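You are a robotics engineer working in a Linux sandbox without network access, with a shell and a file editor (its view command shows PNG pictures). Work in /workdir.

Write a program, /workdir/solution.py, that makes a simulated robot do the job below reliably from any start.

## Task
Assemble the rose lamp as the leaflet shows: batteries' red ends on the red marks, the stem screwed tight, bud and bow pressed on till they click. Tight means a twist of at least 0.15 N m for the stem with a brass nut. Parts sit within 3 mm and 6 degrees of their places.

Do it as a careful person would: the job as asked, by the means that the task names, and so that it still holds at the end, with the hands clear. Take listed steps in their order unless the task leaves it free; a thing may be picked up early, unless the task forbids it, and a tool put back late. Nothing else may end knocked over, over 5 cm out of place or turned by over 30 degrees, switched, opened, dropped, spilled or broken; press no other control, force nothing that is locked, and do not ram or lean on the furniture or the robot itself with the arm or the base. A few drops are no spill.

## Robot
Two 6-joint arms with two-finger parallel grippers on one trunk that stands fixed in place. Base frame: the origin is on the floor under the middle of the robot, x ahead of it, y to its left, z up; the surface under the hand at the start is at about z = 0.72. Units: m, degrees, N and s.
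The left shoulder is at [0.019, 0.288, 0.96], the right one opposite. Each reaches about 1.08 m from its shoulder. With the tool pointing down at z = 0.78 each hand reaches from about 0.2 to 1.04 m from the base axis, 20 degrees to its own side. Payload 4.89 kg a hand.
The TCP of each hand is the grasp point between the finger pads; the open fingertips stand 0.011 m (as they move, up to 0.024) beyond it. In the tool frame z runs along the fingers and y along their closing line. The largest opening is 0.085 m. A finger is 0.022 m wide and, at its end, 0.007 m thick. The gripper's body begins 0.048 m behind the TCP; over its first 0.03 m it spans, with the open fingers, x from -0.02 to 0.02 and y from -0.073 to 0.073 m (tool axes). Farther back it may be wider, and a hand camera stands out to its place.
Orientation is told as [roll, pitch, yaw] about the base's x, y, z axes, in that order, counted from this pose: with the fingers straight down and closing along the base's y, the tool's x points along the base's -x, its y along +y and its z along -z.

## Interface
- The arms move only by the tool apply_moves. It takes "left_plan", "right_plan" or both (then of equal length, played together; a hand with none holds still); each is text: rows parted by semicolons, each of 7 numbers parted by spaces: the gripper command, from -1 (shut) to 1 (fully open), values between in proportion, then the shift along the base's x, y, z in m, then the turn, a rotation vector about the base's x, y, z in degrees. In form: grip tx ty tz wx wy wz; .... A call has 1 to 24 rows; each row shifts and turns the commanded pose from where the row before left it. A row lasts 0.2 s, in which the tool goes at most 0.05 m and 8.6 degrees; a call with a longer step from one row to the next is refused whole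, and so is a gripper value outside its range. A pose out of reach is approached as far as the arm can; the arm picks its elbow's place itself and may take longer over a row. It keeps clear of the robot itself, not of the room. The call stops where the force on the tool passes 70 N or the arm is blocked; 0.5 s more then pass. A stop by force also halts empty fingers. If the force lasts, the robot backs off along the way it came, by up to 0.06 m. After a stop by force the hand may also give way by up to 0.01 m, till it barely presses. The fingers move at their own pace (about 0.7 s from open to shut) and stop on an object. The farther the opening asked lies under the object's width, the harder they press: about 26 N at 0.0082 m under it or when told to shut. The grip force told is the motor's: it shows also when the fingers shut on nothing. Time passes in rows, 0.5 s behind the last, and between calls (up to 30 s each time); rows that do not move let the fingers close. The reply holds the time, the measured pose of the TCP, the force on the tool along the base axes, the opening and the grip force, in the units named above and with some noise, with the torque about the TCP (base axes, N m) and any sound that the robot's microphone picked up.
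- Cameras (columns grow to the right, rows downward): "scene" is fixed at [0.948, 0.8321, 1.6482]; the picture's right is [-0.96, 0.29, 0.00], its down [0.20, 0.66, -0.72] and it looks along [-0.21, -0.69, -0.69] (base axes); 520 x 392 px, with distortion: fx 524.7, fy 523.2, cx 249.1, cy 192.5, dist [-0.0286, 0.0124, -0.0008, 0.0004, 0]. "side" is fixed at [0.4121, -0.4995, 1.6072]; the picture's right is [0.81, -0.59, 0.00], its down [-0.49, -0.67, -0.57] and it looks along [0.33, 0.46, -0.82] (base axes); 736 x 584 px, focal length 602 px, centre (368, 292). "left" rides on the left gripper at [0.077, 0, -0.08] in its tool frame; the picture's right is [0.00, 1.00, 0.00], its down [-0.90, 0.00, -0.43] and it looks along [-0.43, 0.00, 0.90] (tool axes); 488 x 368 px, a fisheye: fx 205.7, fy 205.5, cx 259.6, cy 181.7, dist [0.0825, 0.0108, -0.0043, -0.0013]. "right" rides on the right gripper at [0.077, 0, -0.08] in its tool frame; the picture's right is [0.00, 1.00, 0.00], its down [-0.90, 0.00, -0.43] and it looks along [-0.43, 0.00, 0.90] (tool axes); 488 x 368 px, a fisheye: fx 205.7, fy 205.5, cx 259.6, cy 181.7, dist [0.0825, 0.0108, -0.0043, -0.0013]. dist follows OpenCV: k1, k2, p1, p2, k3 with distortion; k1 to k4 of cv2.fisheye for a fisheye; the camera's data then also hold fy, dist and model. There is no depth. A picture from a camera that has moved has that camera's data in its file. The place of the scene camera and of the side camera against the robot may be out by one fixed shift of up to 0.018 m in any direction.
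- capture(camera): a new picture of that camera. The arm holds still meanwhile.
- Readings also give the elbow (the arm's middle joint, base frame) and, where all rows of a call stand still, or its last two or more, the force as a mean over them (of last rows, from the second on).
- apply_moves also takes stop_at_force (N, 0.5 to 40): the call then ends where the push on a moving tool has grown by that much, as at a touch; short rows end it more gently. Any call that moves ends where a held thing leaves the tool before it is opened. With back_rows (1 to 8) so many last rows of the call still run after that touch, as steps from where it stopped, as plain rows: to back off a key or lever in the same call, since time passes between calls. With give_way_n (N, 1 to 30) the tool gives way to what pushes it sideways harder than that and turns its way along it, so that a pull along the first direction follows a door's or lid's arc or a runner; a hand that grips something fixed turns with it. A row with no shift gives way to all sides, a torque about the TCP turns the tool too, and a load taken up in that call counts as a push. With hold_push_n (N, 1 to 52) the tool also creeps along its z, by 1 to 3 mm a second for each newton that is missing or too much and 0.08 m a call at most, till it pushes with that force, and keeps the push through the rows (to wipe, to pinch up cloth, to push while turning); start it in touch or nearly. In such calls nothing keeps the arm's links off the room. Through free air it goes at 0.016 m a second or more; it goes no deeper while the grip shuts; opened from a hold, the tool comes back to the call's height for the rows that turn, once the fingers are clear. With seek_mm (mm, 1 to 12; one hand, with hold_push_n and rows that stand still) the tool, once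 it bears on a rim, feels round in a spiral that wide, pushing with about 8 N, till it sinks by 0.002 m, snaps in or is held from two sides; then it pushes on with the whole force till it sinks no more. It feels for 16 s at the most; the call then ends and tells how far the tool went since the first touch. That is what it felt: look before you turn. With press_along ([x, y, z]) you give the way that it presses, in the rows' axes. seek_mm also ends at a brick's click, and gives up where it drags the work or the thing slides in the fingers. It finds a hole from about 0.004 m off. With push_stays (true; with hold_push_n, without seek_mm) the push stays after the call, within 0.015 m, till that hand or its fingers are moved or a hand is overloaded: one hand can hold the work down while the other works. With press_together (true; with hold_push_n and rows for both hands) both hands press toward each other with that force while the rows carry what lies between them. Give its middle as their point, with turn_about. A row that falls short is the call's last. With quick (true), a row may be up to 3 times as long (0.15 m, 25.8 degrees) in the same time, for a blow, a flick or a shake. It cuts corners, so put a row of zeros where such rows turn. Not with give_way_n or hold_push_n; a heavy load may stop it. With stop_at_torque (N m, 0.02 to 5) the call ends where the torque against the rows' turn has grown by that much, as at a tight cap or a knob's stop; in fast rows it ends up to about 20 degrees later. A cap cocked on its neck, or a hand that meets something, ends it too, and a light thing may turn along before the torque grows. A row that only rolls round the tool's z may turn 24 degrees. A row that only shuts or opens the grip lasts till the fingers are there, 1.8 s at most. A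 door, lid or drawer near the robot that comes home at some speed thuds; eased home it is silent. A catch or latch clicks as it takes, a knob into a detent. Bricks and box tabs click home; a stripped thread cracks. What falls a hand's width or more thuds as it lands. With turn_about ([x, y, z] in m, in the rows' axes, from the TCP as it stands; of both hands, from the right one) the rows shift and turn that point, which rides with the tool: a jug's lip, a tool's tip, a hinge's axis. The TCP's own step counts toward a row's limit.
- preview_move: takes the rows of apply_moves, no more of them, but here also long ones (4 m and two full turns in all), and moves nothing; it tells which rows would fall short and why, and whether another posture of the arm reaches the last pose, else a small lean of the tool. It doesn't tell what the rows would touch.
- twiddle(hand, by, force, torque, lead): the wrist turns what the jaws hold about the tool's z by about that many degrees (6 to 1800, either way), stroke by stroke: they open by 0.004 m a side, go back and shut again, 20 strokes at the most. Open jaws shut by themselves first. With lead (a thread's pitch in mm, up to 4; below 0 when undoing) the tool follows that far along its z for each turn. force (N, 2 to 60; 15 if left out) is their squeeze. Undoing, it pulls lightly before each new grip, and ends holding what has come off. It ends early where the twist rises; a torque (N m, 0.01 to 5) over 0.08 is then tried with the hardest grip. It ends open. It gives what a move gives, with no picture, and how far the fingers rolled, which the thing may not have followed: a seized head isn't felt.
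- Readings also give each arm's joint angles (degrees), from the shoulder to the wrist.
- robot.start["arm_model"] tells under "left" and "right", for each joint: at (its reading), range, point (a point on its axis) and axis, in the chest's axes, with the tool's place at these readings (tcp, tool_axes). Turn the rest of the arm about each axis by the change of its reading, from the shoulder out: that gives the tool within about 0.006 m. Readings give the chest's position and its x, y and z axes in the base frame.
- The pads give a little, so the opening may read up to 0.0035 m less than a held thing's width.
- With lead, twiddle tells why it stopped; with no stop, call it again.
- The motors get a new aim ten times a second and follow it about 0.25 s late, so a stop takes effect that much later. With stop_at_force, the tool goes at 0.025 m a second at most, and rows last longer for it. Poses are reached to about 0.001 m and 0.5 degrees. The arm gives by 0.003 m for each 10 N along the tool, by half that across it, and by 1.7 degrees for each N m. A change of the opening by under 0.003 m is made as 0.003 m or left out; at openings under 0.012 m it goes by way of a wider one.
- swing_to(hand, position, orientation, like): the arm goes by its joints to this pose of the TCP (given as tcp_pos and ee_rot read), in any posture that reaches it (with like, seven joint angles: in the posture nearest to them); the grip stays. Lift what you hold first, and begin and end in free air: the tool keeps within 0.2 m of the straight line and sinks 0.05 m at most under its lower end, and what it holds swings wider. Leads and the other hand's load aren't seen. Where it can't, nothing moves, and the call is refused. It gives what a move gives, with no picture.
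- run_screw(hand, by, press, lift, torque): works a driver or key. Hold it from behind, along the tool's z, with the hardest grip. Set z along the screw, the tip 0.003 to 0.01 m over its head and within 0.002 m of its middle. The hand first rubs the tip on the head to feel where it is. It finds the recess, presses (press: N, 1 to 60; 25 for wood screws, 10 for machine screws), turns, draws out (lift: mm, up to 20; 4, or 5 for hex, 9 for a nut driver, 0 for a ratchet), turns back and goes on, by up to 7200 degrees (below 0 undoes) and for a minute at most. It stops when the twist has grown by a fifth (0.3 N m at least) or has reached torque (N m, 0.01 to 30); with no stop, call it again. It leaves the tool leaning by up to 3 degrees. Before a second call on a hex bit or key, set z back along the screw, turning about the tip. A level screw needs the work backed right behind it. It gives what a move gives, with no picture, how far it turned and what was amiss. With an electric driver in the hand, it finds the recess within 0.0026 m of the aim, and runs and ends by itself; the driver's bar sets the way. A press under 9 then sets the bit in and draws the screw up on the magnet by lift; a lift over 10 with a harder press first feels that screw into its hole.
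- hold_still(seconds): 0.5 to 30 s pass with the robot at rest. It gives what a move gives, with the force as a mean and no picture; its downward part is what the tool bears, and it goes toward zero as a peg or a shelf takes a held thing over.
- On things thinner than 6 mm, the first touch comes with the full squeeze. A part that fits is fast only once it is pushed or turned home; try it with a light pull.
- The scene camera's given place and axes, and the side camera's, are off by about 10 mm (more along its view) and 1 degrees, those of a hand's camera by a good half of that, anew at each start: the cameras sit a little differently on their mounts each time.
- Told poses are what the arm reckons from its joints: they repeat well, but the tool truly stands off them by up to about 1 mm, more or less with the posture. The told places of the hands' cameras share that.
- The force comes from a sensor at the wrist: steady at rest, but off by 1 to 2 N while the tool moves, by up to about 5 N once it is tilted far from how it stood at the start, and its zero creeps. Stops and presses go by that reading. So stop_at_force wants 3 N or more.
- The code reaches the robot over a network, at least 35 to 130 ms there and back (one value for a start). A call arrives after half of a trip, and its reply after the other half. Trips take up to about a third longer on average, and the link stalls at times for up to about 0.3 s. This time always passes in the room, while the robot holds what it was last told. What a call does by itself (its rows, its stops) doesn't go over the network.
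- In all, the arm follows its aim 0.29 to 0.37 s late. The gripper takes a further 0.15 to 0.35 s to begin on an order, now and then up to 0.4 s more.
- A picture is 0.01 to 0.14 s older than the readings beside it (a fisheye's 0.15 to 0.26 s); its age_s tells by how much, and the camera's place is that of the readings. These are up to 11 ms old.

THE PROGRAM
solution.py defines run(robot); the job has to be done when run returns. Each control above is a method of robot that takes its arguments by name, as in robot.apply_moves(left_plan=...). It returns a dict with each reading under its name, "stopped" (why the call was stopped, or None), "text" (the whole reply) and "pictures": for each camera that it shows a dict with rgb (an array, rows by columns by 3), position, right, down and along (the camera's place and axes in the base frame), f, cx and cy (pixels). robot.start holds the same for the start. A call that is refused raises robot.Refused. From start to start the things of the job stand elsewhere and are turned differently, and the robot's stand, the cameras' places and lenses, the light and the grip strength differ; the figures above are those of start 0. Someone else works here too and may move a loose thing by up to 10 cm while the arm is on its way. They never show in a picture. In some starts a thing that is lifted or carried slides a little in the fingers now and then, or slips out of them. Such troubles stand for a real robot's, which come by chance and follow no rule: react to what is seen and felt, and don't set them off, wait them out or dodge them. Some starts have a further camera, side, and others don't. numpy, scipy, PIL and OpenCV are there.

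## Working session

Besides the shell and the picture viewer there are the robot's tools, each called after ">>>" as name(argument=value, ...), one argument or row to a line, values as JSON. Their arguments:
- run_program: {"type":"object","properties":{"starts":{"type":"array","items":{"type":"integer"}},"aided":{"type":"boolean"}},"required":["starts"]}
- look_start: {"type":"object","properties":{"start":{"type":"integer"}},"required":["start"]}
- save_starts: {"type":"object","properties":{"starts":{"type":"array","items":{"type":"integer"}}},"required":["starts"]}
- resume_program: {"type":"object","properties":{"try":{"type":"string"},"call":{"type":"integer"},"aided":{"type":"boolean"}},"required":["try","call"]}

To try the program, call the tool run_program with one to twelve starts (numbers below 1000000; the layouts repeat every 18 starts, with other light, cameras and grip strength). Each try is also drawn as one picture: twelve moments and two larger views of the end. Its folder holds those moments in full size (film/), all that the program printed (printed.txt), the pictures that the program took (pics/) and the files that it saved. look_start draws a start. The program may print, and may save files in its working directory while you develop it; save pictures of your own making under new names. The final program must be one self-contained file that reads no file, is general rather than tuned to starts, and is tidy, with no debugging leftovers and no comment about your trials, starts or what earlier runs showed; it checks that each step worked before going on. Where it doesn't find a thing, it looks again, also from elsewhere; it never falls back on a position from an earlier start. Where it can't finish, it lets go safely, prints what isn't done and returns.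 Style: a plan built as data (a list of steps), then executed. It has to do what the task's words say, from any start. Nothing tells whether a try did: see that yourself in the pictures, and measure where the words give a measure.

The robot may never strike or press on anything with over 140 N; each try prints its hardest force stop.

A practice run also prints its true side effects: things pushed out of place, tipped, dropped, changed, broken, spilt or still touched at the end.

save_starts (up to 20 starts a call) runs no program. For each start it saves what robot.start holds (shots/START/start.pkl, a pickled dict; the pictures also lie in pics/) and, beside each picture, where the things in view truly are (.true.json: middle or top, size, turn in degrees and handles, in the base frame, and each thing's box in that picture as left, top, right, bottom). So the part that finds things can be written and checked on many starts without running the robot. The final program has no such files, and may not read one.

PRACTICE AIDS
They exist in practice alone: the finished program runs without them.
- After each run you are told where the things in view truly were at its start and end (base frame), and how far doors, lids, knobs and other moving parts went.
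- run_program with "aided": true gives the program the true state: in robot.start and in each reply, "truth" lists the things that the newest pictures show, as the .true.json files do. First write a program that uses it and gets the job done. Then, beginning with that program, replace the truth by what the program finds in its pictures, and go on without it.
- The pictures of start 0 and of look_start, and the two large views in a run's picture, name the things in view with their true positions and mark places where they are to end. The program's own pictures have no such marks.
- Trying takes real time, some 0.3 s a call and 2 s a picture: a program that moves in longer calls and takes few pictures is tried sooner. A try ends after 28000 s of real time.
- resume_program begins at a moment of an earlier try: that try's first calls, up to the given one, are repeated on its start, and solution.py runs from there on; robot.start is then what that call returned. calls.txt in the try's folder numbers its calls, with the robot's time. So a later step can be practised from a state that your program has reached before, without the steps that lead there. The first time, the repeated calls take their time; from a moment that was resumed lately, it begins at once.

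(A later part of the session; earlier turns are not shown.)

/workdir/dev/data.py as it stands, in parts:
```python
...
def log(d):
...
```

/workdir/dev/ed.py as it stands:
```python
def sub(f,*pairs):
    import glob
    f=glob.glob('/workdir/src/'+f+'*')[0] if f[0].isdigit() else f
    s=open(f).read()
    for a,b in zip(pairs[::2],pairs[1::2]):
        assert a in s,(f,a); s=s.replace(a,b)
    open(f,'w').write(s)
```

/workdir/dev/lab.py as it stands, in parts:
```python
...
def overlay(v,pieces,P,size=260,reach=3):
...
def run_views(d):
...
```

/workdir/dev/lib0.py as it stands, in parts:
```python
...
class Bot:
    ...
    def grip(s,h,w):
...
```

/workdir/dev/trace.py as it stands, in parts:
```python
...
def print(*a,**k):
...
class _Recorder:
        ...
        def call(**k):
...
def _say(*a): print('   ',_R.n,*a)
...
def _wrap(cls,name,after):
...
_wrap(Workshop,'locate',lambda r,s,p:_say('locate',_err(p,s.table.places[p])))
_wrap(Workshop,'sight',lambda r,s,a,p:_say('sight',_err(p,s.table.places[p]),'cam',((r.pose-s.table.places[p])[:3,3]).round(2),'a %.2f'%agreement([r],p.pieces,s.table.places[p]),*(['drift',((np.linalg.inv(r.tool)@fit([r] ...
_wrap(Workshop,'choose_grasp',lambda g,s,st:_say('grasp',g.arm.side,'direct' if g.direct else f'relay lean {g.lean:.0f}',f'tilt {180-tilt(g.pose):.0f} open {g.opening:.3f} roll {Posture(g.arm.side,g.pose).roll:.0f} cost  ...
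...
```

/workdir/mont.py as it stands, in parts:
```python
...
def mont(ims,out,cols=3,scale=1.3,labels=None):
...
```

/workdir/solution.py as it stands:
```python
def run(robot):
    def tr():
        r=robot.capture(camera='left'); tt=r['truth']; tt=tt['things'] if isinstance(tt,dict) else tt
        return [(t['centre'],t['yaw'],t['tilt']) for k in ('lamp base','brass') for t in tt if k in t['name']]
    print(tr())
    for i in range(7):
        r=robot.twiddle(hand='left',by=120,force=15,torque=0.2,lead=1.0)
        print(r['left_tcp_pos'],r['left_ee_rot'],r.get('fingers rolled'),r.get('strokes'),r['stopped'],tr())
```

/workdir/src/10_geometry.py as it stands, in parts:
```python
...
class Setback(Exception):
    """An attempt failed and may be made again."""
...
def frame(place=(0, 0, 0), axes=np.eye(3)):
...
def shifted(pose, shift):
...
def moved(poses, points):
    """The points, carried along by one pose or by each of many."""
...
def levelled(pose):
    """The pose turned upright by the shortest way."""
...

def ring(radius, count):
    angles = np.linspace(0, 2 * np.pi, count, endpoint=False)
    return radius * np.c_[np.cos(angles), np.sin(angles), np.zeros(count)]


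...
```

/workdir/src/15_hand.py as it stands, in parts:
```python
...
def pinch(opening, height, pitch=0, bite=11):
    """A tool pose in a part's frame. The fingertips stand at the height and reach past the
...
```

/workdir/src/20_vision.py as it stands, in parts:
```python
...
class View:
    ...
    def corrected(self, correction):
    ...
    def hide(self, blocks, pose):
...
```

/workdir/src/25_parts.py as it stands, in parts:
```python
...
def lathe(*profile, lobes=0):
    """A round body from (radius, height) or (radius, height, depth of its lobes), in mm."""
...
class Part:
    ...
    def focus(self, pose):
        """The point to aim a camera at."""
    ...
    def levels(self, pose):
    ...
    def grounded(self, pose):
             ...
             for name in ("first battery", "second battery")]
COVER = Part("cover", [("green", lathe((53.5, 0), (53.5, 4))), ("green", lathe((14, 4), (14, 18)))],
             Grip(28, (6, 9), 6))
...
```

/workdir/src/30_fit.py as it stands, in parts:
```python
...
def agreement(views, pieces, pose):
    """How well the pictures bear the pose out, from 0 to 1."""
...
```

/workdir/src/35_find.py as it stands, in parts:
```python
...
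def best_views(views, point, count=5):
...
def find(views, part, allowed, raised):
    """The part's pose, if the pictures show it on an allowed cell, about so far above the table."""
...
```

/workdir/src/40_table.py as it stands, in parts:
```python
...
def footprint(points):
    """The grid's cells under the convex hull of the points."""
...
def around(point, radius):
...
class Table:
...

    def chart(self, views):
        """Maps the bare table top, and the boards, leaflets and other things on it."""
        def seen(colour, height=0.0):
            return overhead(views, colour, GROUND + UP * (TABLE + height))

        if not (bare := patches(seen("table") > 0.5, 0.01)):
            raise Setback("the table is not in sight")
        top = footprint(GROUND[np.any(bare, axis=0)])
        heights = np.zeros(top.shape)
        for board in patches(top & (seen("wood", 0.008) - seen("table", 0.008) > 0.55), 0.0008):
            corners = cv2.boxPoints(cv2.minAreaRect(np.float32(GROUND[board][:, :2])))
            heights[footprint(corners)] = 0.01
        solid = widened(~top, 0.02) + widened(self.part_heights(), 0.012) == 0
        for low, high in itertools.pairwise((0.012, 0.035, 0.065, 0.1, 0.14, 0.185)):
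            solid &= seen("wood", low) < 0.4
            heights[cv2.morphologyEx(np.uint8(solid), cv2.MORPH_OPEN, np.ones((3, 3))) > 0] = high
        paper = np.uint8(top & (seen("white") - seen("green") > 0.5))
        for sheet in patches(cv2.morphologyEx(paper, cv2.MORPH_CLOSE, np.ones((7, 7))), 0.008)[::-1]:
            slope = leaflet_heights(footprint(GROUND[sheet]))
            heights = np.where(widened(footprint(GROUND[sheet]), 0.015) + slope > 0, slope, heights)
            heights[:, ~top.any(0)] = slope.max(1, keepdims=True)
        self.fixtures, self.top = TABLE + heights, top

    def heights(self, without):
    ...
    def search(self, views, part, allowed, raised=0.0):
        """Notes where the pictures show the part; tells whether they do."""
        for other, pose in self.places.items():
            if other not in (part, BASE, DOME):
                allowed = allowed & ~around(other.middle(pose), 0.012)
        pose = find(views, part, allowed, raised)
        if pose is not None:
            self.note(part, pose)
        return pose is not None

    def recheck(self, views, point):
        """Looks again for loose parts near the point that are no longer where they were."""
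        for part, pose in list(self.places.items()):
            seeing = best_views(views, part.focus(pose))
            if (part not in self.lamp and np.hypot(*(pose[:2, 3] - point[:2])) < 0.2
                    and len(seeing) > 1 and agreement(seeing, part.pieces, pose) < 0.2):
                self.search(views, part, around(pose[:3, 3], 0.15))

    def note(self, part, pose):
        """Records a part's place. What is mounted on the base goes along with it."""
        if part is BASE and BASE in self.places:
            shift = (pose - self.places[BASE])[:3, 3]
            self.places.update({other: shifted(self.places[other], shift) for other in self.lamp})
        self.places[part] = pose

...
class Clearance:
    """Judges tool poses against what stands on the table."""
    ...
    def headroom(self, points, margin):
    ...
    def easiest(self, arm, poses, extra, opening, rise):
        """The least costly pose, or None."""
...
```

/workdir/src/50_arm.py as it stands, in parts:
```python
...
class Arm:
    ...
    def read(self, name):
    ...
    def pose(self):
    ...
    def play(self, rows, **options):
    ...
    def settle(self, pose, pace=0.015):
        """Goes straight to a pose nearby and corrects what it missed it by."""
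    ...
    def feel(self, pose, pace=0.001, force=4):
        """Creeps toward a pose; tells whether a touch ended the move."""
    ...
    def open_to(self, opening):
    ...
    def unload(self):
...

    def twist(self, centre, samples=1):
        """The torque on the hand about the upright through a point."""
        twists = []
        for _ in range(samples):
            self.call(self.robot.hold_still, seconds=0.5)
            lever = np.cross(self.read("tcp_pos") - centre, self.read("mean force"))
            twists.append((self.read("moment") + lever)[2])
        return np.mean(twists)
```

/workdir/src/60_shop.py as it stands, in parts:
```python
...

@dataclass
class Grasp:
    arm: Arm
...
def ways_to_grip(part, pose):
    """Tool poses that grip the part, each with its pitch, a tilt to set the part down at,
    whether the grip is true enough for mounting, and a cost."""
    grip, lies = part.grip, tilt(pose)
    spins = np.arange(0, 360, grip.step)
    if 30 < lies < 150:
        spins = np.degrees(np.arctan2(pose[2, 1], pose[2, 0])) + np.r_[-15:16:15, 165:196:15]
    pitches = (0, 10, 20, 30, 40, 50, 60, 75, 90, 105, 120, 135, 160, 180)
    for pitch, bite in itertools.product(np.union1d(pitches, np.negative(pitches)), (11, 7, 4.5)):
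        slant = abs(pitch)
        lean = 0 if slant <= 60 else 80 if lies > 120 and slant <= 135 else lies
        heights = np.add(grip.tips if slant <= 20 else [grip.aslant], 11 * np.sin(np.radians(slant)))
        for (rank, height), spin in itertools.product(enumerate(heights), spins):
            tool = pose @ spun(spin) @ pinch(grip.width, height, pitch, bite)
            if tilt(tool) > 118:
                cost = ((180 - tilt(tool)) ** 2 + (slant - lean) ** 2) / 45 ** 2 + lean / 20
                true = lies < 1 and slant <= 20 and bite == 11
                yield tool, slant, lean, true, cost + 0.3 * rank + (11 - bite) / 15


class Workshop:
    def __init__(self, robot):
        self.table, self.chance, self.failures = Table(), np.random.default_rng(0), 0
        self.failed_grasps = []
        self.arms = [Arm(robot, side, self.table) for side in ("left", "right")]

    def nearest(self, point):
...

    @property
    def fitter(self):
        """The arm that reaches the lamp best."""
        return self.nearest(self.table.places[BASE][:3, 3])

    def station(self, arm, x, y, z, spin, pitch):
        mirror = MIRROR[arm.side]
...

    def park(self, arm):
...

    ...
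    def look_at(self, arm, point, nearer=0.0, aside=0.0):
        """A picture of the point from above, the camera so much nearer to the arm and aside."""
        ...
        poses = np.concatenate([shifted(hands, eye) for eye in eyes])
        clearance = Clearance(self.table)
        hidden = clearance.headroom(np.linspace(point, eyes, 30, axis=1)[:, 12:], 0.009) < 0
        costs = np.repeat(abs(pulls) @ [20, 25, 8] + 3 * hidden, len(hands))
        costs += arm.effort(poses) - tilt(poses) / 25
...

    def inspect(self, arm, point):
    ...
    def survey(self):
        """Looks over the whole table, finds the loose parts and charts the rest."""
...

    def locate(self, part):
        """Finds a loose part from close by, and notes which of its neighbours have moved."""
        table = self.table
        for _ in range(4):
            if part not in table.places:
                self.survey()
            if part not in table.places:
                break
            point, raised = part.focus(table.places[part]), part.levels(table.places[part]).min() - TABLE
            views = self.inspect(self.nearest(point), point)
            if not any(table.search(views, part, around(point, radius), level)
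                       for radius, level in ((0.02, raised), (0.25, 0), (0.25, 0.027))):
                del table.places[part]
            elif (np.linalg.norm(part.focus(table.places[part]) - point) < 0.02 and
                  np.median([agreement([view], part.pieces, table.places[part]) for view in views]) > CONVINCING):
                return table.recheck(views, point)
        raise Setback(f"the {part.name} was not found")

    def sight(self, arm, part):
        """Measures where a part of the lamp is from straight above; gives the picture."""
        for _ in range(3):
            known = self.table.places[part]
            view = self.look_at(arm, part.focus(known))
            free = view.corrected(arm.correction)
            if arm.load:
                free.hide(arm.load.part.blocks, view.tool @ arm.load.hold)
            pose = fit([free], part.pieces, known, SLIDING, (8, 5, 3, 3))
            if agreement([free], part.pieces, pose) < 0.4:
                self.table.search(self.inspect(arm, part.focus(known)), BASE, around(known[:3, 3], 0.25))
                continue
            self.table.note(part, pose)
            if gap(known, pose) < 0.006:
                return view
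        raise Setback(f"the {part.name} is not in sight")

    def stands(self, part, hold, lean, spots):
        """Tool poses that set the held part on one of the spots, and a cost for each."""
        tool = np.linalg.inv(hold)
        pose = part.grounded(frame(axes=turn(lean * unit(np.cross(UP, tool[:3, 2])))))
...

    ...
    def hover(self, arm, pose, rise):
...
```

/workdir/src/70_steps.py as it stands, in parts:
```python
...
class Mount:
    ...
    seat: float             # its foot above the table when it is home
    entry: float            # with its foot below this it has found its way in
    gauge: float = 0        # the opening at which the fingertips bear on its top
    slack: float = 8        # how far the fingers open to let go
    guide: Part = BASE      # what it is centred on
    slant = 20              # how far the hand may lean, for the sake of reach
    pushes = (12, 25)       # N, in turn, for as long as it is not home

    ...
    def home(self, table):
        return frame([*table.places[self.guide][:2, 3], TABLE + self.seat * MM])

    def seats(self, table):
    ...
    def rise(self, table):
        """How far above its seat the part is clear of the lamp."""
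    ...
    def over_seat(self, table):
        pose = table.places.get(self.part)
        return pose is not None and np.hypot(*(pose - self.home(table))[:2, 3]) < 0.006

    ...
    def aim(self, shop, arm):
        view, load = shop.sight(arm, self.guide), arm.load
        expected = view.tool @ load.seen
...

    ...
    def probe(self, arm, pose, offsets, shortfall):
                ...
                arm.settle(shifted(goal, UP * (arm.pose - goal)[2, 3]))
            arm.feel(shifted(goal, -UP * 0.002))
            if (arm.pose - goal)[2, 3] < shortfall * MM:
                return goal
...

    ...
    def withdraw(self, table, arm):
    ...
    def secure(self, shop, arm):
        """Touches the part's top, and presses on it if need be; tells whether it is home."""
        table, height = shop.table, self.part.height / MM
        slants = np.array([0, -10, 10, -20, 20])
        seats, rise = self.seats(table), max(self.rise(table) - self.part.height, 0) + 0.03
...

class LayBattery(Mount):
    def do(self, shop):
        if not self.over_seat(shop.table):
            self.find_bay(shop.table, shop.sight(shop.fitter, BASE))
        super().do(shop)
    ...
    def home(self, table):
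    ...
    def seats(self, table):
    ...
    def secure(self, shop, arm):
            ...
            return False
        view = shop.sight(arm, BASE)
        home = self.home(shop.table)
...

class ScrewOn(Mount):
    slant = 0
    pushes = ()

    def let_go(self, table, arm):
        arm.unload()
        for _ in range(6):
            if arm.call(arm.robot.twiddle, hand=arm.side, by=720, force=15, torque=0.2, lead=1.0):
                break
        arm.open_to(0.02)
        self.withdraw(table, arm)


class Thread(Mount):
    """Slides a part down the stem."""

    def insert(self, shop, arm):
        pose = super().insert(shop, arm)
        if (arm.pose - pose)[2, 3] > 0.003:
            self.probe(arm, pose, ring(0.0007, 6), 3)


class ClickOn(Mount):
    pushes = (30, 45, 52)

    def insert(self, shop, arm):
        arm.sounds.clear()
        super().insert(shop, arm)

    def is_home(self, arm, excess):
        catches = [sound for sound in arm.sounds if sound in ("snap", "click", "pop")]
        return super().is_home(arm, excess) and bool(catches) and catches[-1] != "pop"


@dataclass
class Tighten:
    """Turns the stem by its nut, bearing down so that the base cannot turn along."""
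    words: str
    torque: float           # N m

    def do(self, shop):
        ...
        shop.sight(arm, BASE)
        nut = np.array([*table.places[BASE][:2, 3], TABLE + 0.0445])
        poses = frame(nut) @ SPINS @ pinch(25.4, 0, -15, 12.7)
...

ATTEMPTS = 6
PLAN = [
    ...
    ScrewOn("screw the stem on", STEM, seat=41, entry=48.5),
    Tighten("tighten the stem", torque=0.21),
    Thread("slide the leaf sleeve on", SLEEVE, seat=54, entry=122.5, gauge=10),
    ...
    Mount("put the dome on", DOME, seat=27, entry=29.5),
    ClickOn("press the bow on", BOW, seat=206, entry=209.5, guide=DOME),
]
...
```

```bash
cd /workdir && ./py - <<'E'
from lab import *
def tr(r):
    tt=r.get('truth') or []; tt=tt['things'] if isinstance(tt,dict) else tt
    return [(t['name'][:5],t['centre'],t['yaw']) for t in tt if 'brass' in t['name'] or 'lamp base' in t['name']]
for d,a,b in (('034_start1',263,270),('034_start11',509,516)):
    L=log('runs/'+d)
    for i in range(a,b): print(d,i,L[i][0],tr(L[i][2]))
E
cat runs/035_start1/printed.txt | cut -c1-220 | head -40; W=400 ./tl 034_start11 ">> 514" | head
```

```text
034_start1 263 apply_moves [('round', [0.78, -0.03, 0.745], -87.0), ('stem ', [0.781, -0.03, 0.824], 160.0)]
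034_start1 264 apply_moves [('round', [0.781, -0.03, 0.745], -87.0), ('stem ', [0.781, -0.03, 0.809], 160.0)]
034_start1 265 twiddle [('round', [0.78, -0.03, 0.745], -88.0), ('stem ', [0.78, -0.03, 0.807], 160.0)]
034_start1 266 twiddle [('round', [0.78, -0.032, 0.745], -87.0), ('stem ', [0.78, -0.032, 0.805], 162.0)]
034_start1 267 twiddle [('round', [0.781, -0.03, 0.745], -89.0), ('stem ', [0.781, -0.03, 0.803], 165.0)]
034_start1 268 twiddle [('round', [0.797, -0.045, 0.745], -139.0), ('stem ', [0.797, -0.045, 0.803], 112.0)]
034_start1 269 apply_moves [('round', [0.797, -0.045, 0.745], -139.0), ('stem ', [0.797, -0.045, 0.803], 112.0)]
034_start11 509 apply_moves [('round', [0.882, -0.101, 0.745], -97.0), ('stem ', [0.882, -0.103, 0.824], 36.0)]
034_start11 510 apply_moves [('round', [0.882, -0.102, 0.745], -97.0), ('stem ', [0.882, -0.102, 0.809], 28.0)]
034_start11 511 twiddle [('round', [0.881, -0.102, 0.745], -98.0), ('stem ', [0.881, -0.102, 0.807], 30.0)]
034_start11 512 twiddle [('round', [0.881, -0.103, 0.745], -100.0), ('stem ', [0.881, -0.103, 0.805], 32.0)]
034_start11 513 twiddle [('round', [0.879, -0.103, 0.745], -103.0), ('stem ', [0.879, -0.103, 0.804], 124.0)]
034_start11 514 twiddle [('round', [0.88, -0.103, 0.745], -148.0), ('stem ', [0.88, -0.103, 0.803], -21.0)]
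034_start11 515 apply_moves [('round', [0.88, -0.103, 0.745], -148.0), ('stem ', [0.88, -0.103, 0.803], -21.0)]
[([0.781, -0.03, 0.745], -89.0, 0), ([0.781, -0.03, 0.803], 165.0, 0)]
[0.7809, -0.0305, 0.8061] [-0.2, 0.8, -165.6] 120.0 2 None [([0.78, -0.031, 0.745], -90.0, 0), ([0.78, -0.031, 0.803], 161.0, 0)]
[0.7796, -0.0314, 0.8063] [0.0, 0.6, -165.7] 120.0 2 None [([0.778, -0.032, 0.745], -94.0, 0), ([0.778, -0.032, 0.803], 158.0, 0)]
[0.7793, -0.0324, 0.8056] [-0.2, 0.6, -165.8] 120.0 2 None [([0.776, -0.033, 0.745], -101.0, 0), ([0.776, -0.033, 0.803], 150.0, 0)]
[0.779, -0.0332, 0.8057] [0.0, 0.4, -165.7] 120.0 2 None [([0.778, -0.034, 0.745], -104.0, 0), ([0.778, -0.034, 0.803], 147.0, 0)]
[0.779, -0.0344, 0.8053] [0.0, 0.5, -165.8] 120.0 2 None [([0.779, -0.035, 0.745], -108.0, 0), ([0.779, -0.035, 0.803], 143.0, 0)]
[0.7793, -0.0345, 0.8055] [0.1, 0.7, -165.9] 120.0 2 None [([0.775, -0.037, 0.745], -117.0, 0), ([0.775, -0.037, 0.803], 134.0, 0)]
[0.7785, -0.0364, 0.8054] [0.0, 0.9, -166.1] 120.0 2 None [([0.776, -0.037, 0.745], -125.0, 0), ([0.776, -0.037, 0.803], 126.0, 0)]
 >> 514 1086.4 ['fingers rolled: 114.0', 'stopped: it turns too hard, or the strokes slip, at about 0.14 N m']
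 523 feel True [-0.7 -0.3 4.7] [-0.8 0.6 1.1]
 524 secure True excess -0.3
Done: screw the stem on.
 527 sight base [ 0.8803 -0.1046 0.745 ] tilt 0 | err [ 0.3 -1.6 0. ] 0 cam [-0.03 -0.01 0.2 ] a 0.83
 534 feel False [ 0.7 0.2 -1.2] [-0.4 0.6 0.4]
[8:-0.01][1:0.02][1:0.05][1:0.09][1:0.11][1:0.18][1:0.20][5:0.10][1:0.22][5:0.11][1:0.24][5:0.10][1:0.17][1:0.20][5:0.12][1:0.19][1:0.18]Setback at 'tighten the stem': the nut is not tight yet.
 594 sight base [ 0.8817 -0.1058 0.745 ] tilt 0 | err [ 1.7 -2.8 0. ] 0 cam [-0. 0. 0.29] a 0.41
 598 feel False [-0. 0.2 -1.2] [-0.9 0.6 0.4]
[8:-0.00][1:0.20][1:0.30][5:0.16][1:0.32][5:0.17][1:0.31][5:0.17][1:0.22][5:0.13][1:0.22][5:0.09][1:0.25][5:0.15][1:0.18][1:0.23][5:0.14][1:0.23][5:0.13][1:0.26][5:0.15][1:0.26][5:0.15]Setback at 'tighten the stem': the nut is not tight yet.
```

```bash
cd /workdir && export OMP_NUM_THREADS=1; ./py - <<'E'
from lab import *
ims=[]
for d in ('033_start1','033_start2','033_start11','034_start1','034_start11'):
    if not os.path.exists('runs/'+d+'/state3.pkl'): continue
    n=pickle.load(open('runs/'+d+'/state3.pkl','rb'))['n']
    for v in run_views('runs/'+d):
        if v.s['n']>n and v.s['tag'].endswith('sight'):
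            T={t['name']:t for t in v.s['truth']}
            b=T['round lamp base']['centre']
            if np.hypot(*(v.pose[:2,3]-b[:2]))>0.04: continue
            out=[]
            for p,z in ((BASE,0.72),(COVER,0.743),(STEM,0.761)):
                P=fit([v],p.pieces,frame([b[0]+.002,b[1]-.002,z]),SLIDING,(8,5,3,3))
                out.append((((P[:2,3]-b[:2])/MM).round(1).tolist(),round(agreement([v],p.pieces,P),2)))
                if p is COVER: ims.append(overlay(v,p.pieces,P,330))
            print(d,v.s['n'],out,T['moss green cover']['centre'],b)
mont(ims[-6:],'v/a.png',3,1)
E
```

```text
033_start1 261 [([0.3, -0.5], np.float64(0.76)), ([0.0, -0.1], np.float64(0.45)), ([2.0, -2.0], np.float64(0.0))] [0.78, -0.03, 0.752] [0.78, -0.03, 0.745]
033_start1 273 [([0.2, -0.8], np.float64(0.75)), ([0.0, -0.3], np.float64(0.49)), ([2.0, -2.0], np.float64(0.0))] [0.78, -0.03, 0.752] [0.78, -0.03, 0.745]
033_start1 285 [([0.2, -0.4], np.float64(0.72)), ([0.0, -0.0], np.float64(0.41)), ([2.0, -2.0], np.float64(0.0))] [0.78, -0.03, 0.752] [0.78, -0.03, 0.745]
033_start1 328 [([-0.1, 0.2], np.float64(0.76)), ([-0.2, 0.3], np.float64(0.53)), ([2.0, -2.0], np.float64(0.0))] [0.78, -0.03, 0.752] [0.78, -0.03, 0.745]
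033_start1 341 [([-0.5, 0.5], np.float64(0.78)), ([-0.4, 0.8], np.float64(0.56)), ([2.0, -2.0], np.float64(0.0))] [0.78, -0.03, 0.752] [0.78, -0.03, 0.745]
033_start1 353 [([-0.4, 0.3], np.float64(0.78)), ([-0.4, 0.5], np.float64(0.59)), ([2.0, -2.0], np.float64(0.0))] [0.78, -0.03, 0.752] [0.78, -0.03, 0.745]
033_start1 403 [([-0.0, 0.3], np.float64(0.73)), ([-0.1, 0.5], np.float64(0.52)), ([2.0, -2.0], np.float64(0.0))] [0.78, -0.03, 0.752] [0.78, -0.03, 0.745]
033_start1 416 [([-0.5, 0.3], np.float64(0.77)), ([-0.5, 0.6], np.float64(0.56)), ([2.0, -2.0], np.float64(0.0))] [0.78, -0.03, 0.752] [0.78, -0.03, 0.745]
033_start1 428 [([-0.5, 0.4], np.float64(0.79)), ([-0.5, 0.7], np.float64(0.6)), ([2.0, -2.0], np.float64(0.0))] [0.78, -0.03, 0.752] [0.78, -0.03, 0.745]
033_start1 471 [([0.1, -0.7], np.float64(0.78)), ([-0.0, -0.4], np.float64(0.44)), ([2.0, -2.0], np.float64(0.0))] [0.78, -0.03, 0.752] [0.78, -0.03, 0.745]
033_start1 483 [([0.1, -0.7], np.float64(0.72)), ([-0.1, -0.2], np.float64(0.44)), ([2.0, -2.0], np.float64(0.0))] [0.78, -0.03, 0.752] [0.78, -0.03, 0.745]
033_start1 495 [([0.2, -0.8], np.float64(0.72)), ([0.1, -0.3], np.float64(0.44)), ([2.0, -2.0], np.float64(0.0))] [0.78, -0.03, 0.752] [0.78, -0.03, 0.745]
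033_start1 540 [([-0.0, -1.0], np.float64(0.75)), ([0.0, -0.5], np.float64(0.48)), ([2.0, -2.0], np.float64(0.0))] [0.78, -0.03, 0.752] [0.78, -0.03, 0.745]
033_start1 552 [([0.1, -0.6], np.float64(0.72)), ([-0.1, -0.2], np.float64(0.43)), ([2.0, -2.0], np.float64(0.0))] [0.78, -0.03, 0.752] [0.78, -0.03, 0.745]
033_start1 564 [([0.4, -0.6], np.float64(0.72)), ([0.1, -0.2], np.float64(0.44)), ([2.0, -2.0], np.float64(0.0))] [0.78, -0.03, 0.752] [0.78, -0.03, 0.745]
033_start1 607 [([-0.5, 0.1], np.float64(0.72)), ([-0.6, 0.2], np.float64(0.48)), ([2.0, -2.0], np.float64(0.0))] [0.78, -0.03, 0.752] [0.78, -0.03, 0.745]
033_start1 620 [([-0.4, 0.2], np.float64(0.76)), ([-0.3, 0.5], np.float64(0.59)), ([2.0, -2.0], np.float64(0.0))] [0.78, -0.03, 0.752] [0.78, -0.03, 0.745]
033_start1 632 [([-0.6, 0.3], np.float64(0.79)), ([-0.5, 0.6], np.float64(0.6)), ([2.0, -2.0], np.float64(0.0))] [0.78, -0.03, 0.752] [0.78, -0.03, 0.745]
033_start2 297 [([-0.4, -0.4], np.float64(0.7)), ([-0.6, -0.8], np.float64(0.41)), ([2.0, -2.0], np.float64(0.0))] [0.818, -0.087, 0.752] [0.818, -0.086, 0.745]
033_start2 309 [([-0.4, -0.4], np.float64(0.69)), ([-0.5, -0.9], np.float64(0.41)), ([2.0, -2.0], np.float64(0.0))] [0.818, -0.087, 0.752] [0.818, -0.086, 0.745]
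033_start2 321 [([-0.4, -0.5], np.float64(0.75)), ([-0.5, -0.9], np.float64(0.44)), ([2.0, -2.0], np.float64(0.0))] [0.818, -0.087, 0.752] [0.818, -0.086, 0.745]
033_start2 363 [([-0.3, -0.5], np.float64(0.66)), ([-0.3, -1.1], np.float64(0.44)), ([2.0, -2.0], np.float64(0.0))] [0.818, -0.087, 0.752] [0.818, -0.086, 0.745]
033_start2 375 [([-0.6, -0.5], np.float64(0.74)), ([-0.7, -1.0], np.float64(0.46)), ([2.0, -2.0], np.float64(0.0))] [0.818, -0.087, 0.752] [0.818, -0.086, 0.745]
033_start2 387 [([-0.5, -0.4], np.float64(0.73)), ([-0.6, -0.8], np.float64(0.45)), ([2.0, -2.0], np.float64(0.0))] [0.818, -0.087, 0.752] [0.818, -0.086, 0.745]
033_start2 428 [([-0.6, -0.6], np.float64(0.78)), ([-0.5, -1.1], np.float64(0.45)), ([2.0, -2.0], np.float64(0.0))] [0.818, -0.087, 0.752] [0.818, -0.086, 0.745]
033_start2 440 [([-0.4, -0.5], np.float64(0.72)), ([-0.6, -0.9], np.float64(0.4)), ([2.0, -2.0], np.float64(0.0))] [0.818, -0.087, 0.752] [0.818, -0.086, 0.745]
033_start2 452 [([-0.4, -0.7], np.float64(0.74)), ([-0.5, -1.1], np.float64(0.46)), ([2.0, -2.0], np.float64(0.0))] [0.818, -0.087, 0.752] [0.818, -0.086, 0.745]
033_start2 493 [([-0.1, -0.6], np.float64(0.7)), ([-0.3, -0.9], np.float64(0.43)), ([2.0, -2.0], np.float64(0.0))] [0.818, -0.087, 0.752] [0.818, -0.086, 0.745]
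033_start2 505 [([-0.2, -0.5], np.float64(0.7)), ([-0.3, -0.9], np.float64(0.41)), ([2.0, -2.0], np.float64(0.0))] [0.818, -0.087, 0.752] [0.818, -0.086, 0.745]
033_start2 517 [([-0.6, -0.4], np.float64(0.7)), ([-0.8, -0.7], np.float64(0.41)), ([2.0, -2.0], np.float64(0.0))] [0.818, -0.087, 0.752] [0.818, -0.086, 0.745]
033_start2 558 [([-0.4, -0.5], np.float64(0.76)), ([-0.4, -0.9], np.float64(0.46)), ([2.0, -2.0], np.float64(0.0))] [0.818, -0.087, 0.752] [0.818, -0.086, 0.745]
033_start2 570 [([-0.4, -0.7], np.float64(0.72)), ([-0.6, -1.1], np.float64(0.42)), ([2.0, -2.0], np.float64(0.0))] [0.818, -0.087, 0.752] [0.818, -0.086, 0.745]
033_start2 582 [([-0.4, -0.5], np.float64(0.68)), ([-0.5, -0.9], np.float64(0.4)), ([2.0, -2.0], np.float64(0.0))] [0.818, -0.087, 0.752] [0.818, -0.086, 0.745]
033_start2 623 [([-0.4, -0.4], np.float64(0.72)), ([-0.5, -0.8], np.float64(0.43)), ([2.0, -2.0], np.float64(0.0))] [0.818, -0.087, 0.752] [0.818, -0.086, 0.745]
033_start2 635 [([-0.4, -0.6], np.float64(0.72)), ([-0.5, -1.0], np.float64(0.42)), ([2.0, -2.0], np.float64(0.0))] [0.818, -0.087, 0.752] [0.818, -0.086, 0.745]
033_start2 647 [([-0.5, -0.4], np.float64(0.72)), ([-0.7, -0.8], np.float64(0.42)), ([2.0, -2.0], np.float64(0.0))] [0.818, -0.087, 0.752] [0.818, -0.086, 0.745]
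034_start1 259 [([0.6, 0.2], np.float64(0.75)), ([0.4, -0.3], np.float64(0.43)), ([2.0, -2.0], np.float64(0.0))] [0.781, -0.031, 0.752] [0.78, -0.03, 0.745]
034_start11 288 [([0.3, -1.8], np.float64(0.77)), ([-0.1, -1.4], np.float64(0.46)), ([2.0, -2.0], np.float64(0.0))] [0.878, -0.1, 0.752] [0.878, -0.1, 0.745]
034_start11 505 [([-0.1, -1.9], np.float64(0.78)), ([-0.2, -1.6], np.float64(0.4)), ([2.0, -2.0], np.float64(0.0))] [0.882, -0.101, 0.752] [0.882, -0.101, 0.745]
034_start11 527 [([0.3, -1.6], np.float64(0.83)), ([0.5, -1.1], np.float64(0.49)), ([0.7, -1.6], np.float64(0.35))] [0.88, -0.103, 0.752] [0.88, -0.103, 0.745]
034_start11 594 [([1.3, -2.4], np.float64(0.47)), ([-0.3, -0.7], np.float64(0.71)), ([-0.3, -1.1], np.float64(0.31))] [0.88, -0.102, 0.752] [0.88, -0.103, 0.745]
034_start11 688 [([-0.1, -1.4], np.float64(0.83)), ([0.4, -1.3], np.float64(0.46)), ([0.3, -1.6], np.float64(0.32))] [0.882, -0.103, 0.752] [0.882, -0.103, 0.745]
034_start11 795 [([-0.4, -1.2], np.float64(0.65)), ([-0.3, -1.2], np.float64(0.43)), ([-0.0, -1.3], np.float64(0.28))] [0.881, -0.104, 0.752] [0.881, -0.104, 0.745]
034_start11 852 [([0.1, -1.1], np.float64(0.7)), ([0.2, -1.0], np.float64(0.78)), ([-0.0, -0.9], np.float64(0.35))] [0.881, -0.104, 0.752] [0.88, -0.104, 0.745]
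034_start11 924 [([0.2, -0.8], np.float64(0.83)), ([0.8, -0.9], np.float64(0.42)), ([0.8, -1.0], np.float64(0.32))] [0.881, -0.104, 0.752] [0.88, -0.104, 0.745]
```

View /workdir/v/a.png

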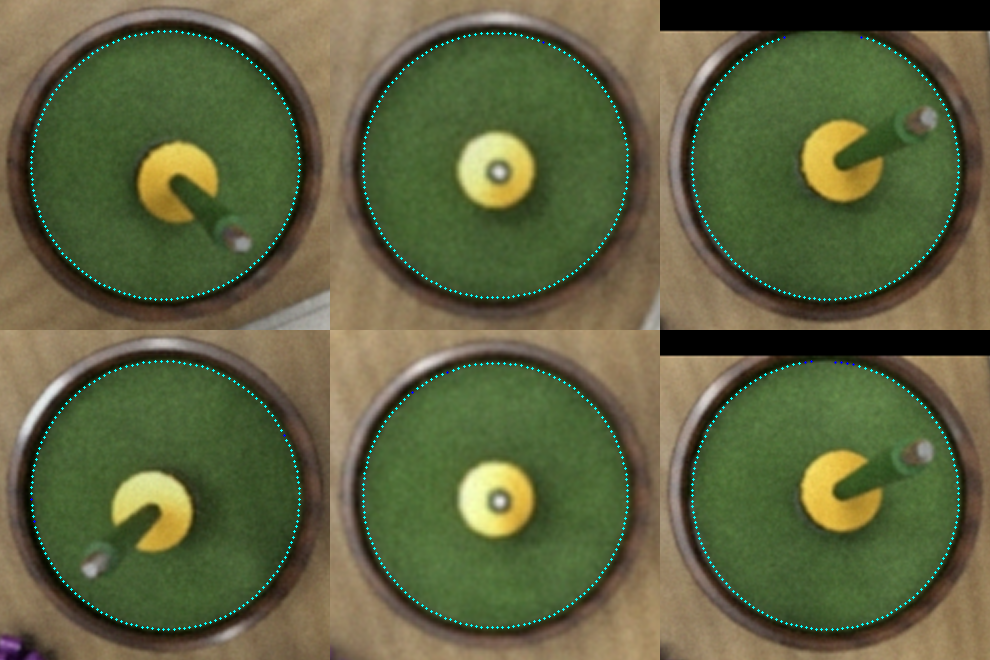

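```bash
cd /workdir && export OMP_NUM_THREADS=1; ./py - <<'E'
from lab import *
for d in ('033_start2','034_start1','034_start11'):
    n=pickle.load(open('runs/'+d+'/state3.pkl','rb'))['n']; n2=pickle.load(open('runs/'+d+'/state2.pkl','rb'))['n']; c=0
    for v in run_views('runs/'+d):
        if (v.s['n']>n and v.s['tag'].endswith('sight')) or (n2<v.s['n']<n2+8):
            T={t['name']:t for t in v.s['truth']}
            b=T['moss green cover']['centre']; c+=1
            if c>4: break
            out=[]
            for r in (53.5,54,54.3,54.6,55):
                pcs=[("green", lathe((r, 0), (r, 4)))]
                P=fit([v],pcs,frame([b[0],b[1],b[2]-0.009]),SLIDING,(8,5,3,3)); out.append(agreement([v],pcs,P))
            print(d,v.s['n'],v.s['tag'][-8:],np.round(out,2))
E
```

```text
033_start2 171 t/locate [0.92 0.74 0.56 0.42 0.28]
033_start2 174 t/locate [0.92 0.81 0.64 0.48 0.33]
033_start2 297 ut/sight [0.41 0.7  0.86 0.89 0.69]
033_start2 300 ut/sight [0.42 0.69 0.83 0.87 0.72]
034_start1 166 t/locate [0.88 0.83 0.65 0.48 0.31]
034_start1 169 t/locate [0.87 0.86 0.71 0.54 0.36]
034_start1 259 ut/sight [0.44 0.72 0.8  0.72 0.74]
034_start11 162 t/locate [0.89 0.84 0.68 0.52 0.35]
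034_start11 165 t/locate [0.9  0.68 0.52 0.39 0.27]
034_start11 288 ut/sight [0.46 0.74 0.87 0.81 0.78]
034_start11 505 ut/sight [0.4  0.67 0.82 0.86 0.69]
```

```bash
cd /workdir && export OMP_NUM_THREADS=1; ./py - <<'E'
from ed import sub
sub('25','lathe((53.5, 0), (53.5, 4))','lathe((54, 0), (54, 4))')
sub('40','''        pose = find(views, part, allowed, raised)
        if pose is not None:
            self.note(part, pose)
        return pose is not None
''','''        pose = find(views, part, allowed, raised)
        if pose is None:
            return False
        below = np.median(self.heights([part])[footprint(moved(pose, part.points))])
        if below == TABLE and part.levels(pose).min() < TABLE + 0.011:
            seeing = best_views(views, part.focus(pose))
            pose = fit(seeing, part.pieces, part.grounded(pose), SLIDING, (4, 3, 3))
        self.note(part, pose)
        return True
''','''        """Records a part's place. What is mounted on the base goes along with it."""
        if part is BASE and BASE in self.places:
            shift = (pose - self.places[BASE])[:3, 3]
            self.places.update({other: shifted(self.places[other], shift) for other in self.lamp})
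''','''        """Records a part's place. All that is on the lamp goes along with a part of it."""
        if part in self.lamp and part in self.places:
            shift, base = (pose - self.places[part])[:3, 3] * [1, 1, 0], self.places[BASE]
            for other, place in self.places.items():
                if level_gap(place, base) < 0.045:
                    self.places[other] = shifted(place, shift)
''','''    def chart(self, views):''','''    @property
    def landmark(self):
        """The part that shows best where the lamp stands."""
        return next(part for part in (DOME, COVER, BASE) if part in self.lamp)

    def chart(self, views):''',
'np.hypot(*(pose[:2, 3] - point[:2])) < 0.2','level_gap(pose, frame(point)) < 0.2')
sub('10','''def ring(radius''','''def level_gap(first, second):
    return np.linalg.norm(first[:2, 3] - second[:2, 3])


def ring(radius''')
sub('50','''    def twist(self, centre, samples=1):
        """The torque on the hand about the upright through a point."""
        twists = []
        for _ in range(samples):
            self.call(self.robot.hold_still, seconds=0.5)
            lever = np.cross(self.read("tcp_pos") - centre, self.read("mean force"))
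''','''    def twist(self, centre, samples):
        """The torque on the hand about the upright through a point, from now on."""
        twists = []
        for _ in range(samples):
            if twists:
                self.call(self.robot.hold_still, seconds=0.5)
            lever = np.cross(self.read("tcp_pos") - centre, self.read("ft_force"))
''')
s=open('src/60_shop.py').read()
a=s.index('    def locate('); b=s.index('    def stands(')
s=s[:a]+'''    def locate(self, part):
        """Finds a loose part from close by, and notes which of its neighbours have moved."""
        table = self.table
        if part not in table.places:
            self.survey()
        for _ in range(4 if part in table.places else 0):
            known = table.places[part]
            point, raised = part.focus(known), part.levels(known).min() - TABLE
            views = self.inspect(self.nearest(point), point)
            if not any(table.search(views, part, around(point, radius), level)
                       for radius, level in ((0.02, raised), (0.25, 0), (0.25, 0.027))):
                break
            pose = table.places[part]
            clear = np.median([agreement([view], part.pieces, pose) for view in views]) > CONVINCING
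            if clear and np.linalg.norm(part.focus(pose) - point) < 0.02:
                return table.recheck(views, point)
        table.places.pop(part, None)
        raise Setback(f"the {part.name} was not found")

    def sight(self, arm):
        """Measures where the lamp is from straight above; gives the picture."""
        table, part = self.table, self.table.landmark
        for _ in range(4):
            known = table.places[part]
            view = self.look_at(arm, part.focus(known))
            free = view.corrected(arm.correction)
            if arm.load:
                free.hide(arm.load.part.blocks, view.tool @ arm.load.hold)
            pose = fit([free], part.pieces, known, SLIDING, (8, 5, 3, 3))
            if agreement([free], part.pieces, pose) < 0.4:
                table.search(self.inspect(arm, part.focus(known)), BASE, around(known[:3, 3], 0.25))
                continue
            table.note(part, pose)
            if gap(known, pose) < 0.006:
                return view
        raise Setback("the lamp is not in sight")

'''+s[b:]
open('src/60_shop.py','w').write(s)
sub('60','''        clearance = Clearance(self.table)
        hidden = clearance.headroom(np.linspace(point, eyes, 30, axis=1)[:, 12:], 0.009) < 0
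''','''        clearance, lines = Clearance(self.table), np.linspace(point, eyes, 30, axis=1)[:, 12:]
        hidden = Clearance(self.table, KIT).headroom(lines, 0.009) < 0
''','''    spins = np.arange(0, 360, grip.step)
    if 30''','''    stands, spins = lies < 1 and pose[2, 3] < TABLE + MM, np.arange(0, 360, grip.step)
    if 30''','true = lies < 1 and slant','true = stands and slant')
s=open('src/70_steps.py').read()
a=s.index('@dataclass\nclass Tighten'); b=s.index('ATTEMPTS = ')
s=s[:a]+s[b:]
a=s.index('class ScrewOn'); b=s.index('class Thread')
s=s[:a]+'''class ScrewOn(Mount):
    """Sets the stem on the screw and runs it down the six turns of its thread."""
    slant = 0
    pushes = ()

    def let_go(self, table, arm):
        arm.unload()
        for _ in range(3):
            arm.settle(levelled(arm.pose))
            stopped = arm.call(arm.robot.twiddle, hand=arm.side, by=715, force=15, lead=1.0)
            arm.open_to(0.016)
            if stopped:
                break
        self.withdraw(table, arm)

    def is_home(self, arm, excess):
        return -0.0022 < excess < (self.entry - self.seat) * MM


class Tighten(Mount):
    """Turns the stem by its nut, bearing down so that the base cannot turn along."""
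    torque = 0.21           # N m
    pushes = ()

    def do(self, shop):
        arm = shop.fitter
        if not (any(self.stroke(shop, arm) for _ in range(10)) and self.secure(shop, arm)):
            raise Setback("the stem is not tight yet")

    def stroke(self, shop, arm):
        """Gives the nut up to a sixth of a turn; tells whether it is tight."""
        shop.sight(arm)
        table, nut = shop.table, self.home(shop.table)[:3, 3]
        poses, clearance = self.seats(table) @ pinch(25.4, 5, -15, 12.7), Clearance(table, table.lamp)
        costs = clearance.costs(arm.side, poses, 0.034, 0.095)
        pose = clearance.easiest(arm, poses, sum(np.roll(costs, i) for i in range(5)), 0.034, 0.095)
        if pose is None:
            raise Setback("the nut is out of reach")
        arm.open_to(0.034)
        shop.hover(arm, pose, 0.095)
        try:
            arm.feel(pose, 0.002, 5)
            zero = arm.twist(nut, 8)
            arm.open_to(0)
            if gap(arm.pose, pose) > 0.003 or not 0.023 < arm.opening < 0.0268:
                raise Setback("the fingers are not on the nut")
            arm.play([[0, 0, -(5 + shop.failures) * MM, 0, 0, 0]])
            return self.wrench(arm, nut, zero)
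        finally:
            arm.open_to(0.034)
            arm.rise(0.1)

    def wrench(self, arm, nut, zero):
        twists = np.zeros(2)
        for _ in range(20):
            arm.play([[0, 0, 0, 0, 0, -1.5]] * 2, turn_about=(nut - arm.pose[:3, 3]).tolist())
            twists = np.r_[twists, arm.twist(nut, 2) - zero]
            if twists[-3:].mean() > self.torque:
                return True
            if (twists > self.torque / 2).sum() > 8:
                raise Setback("the base turns along with the nut")
        return False


'''+s[b:]
open('src/70_steps.py','w').write(s)
sub('70','''    guide: Part = BASE      # what it is centred on
''','','table.places[self.guide][:2, 3]','table.places[BASE][:2, 3]',
'np.hypot(*(pose - self.home(table))[:2, 3]) < 0.006','level_gap(pose, self.home(table)) < 0.006',
'shop.sight(arm, self.guide)','shop.sight(arm)','shop.sight(shop.fitter, BASE)','shop.sight(shop.fitter)','shop.sight(arm, BASE)','shop.sight(arm)',
', guide=DOME','','Tighten("tighten the stem", torque=0.21)','Tighten("tighten the stem", STEM, seat=41)',
'    entry: float            #','    entry: float = 0        #',
'''            arm.feel(shifted(goal, -UP * 0.002))
            if (arm''','''            if not arm.feel(shifted(goal, -UP * 0.005)):
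                raise Setback(f"the lamp is not under the {self.part.name}")
            if (arm''',
'''        table, height = shop.table, self.part.height / MM
''','''        shop.sight(arm)
        table, height = shop.table, self.part.height / MM
''')
sub('dev/trace.py',"_wrap(Workshop,'sight',lambda r,s,a,p:_say('sight',","_wrap(Workshop,'sight',lambda r,s,a:(p:=s.table.landmark) and _say('sight',")
E
./mk && grep -n "class Mount" -A3 solution.py
```

```text
1235:class Mount:
1236-    """Lowers a part onto the lamp, feels for its way in and gauges how it sits. In mm."""
1237-    words: str
1238-    part: Part
```

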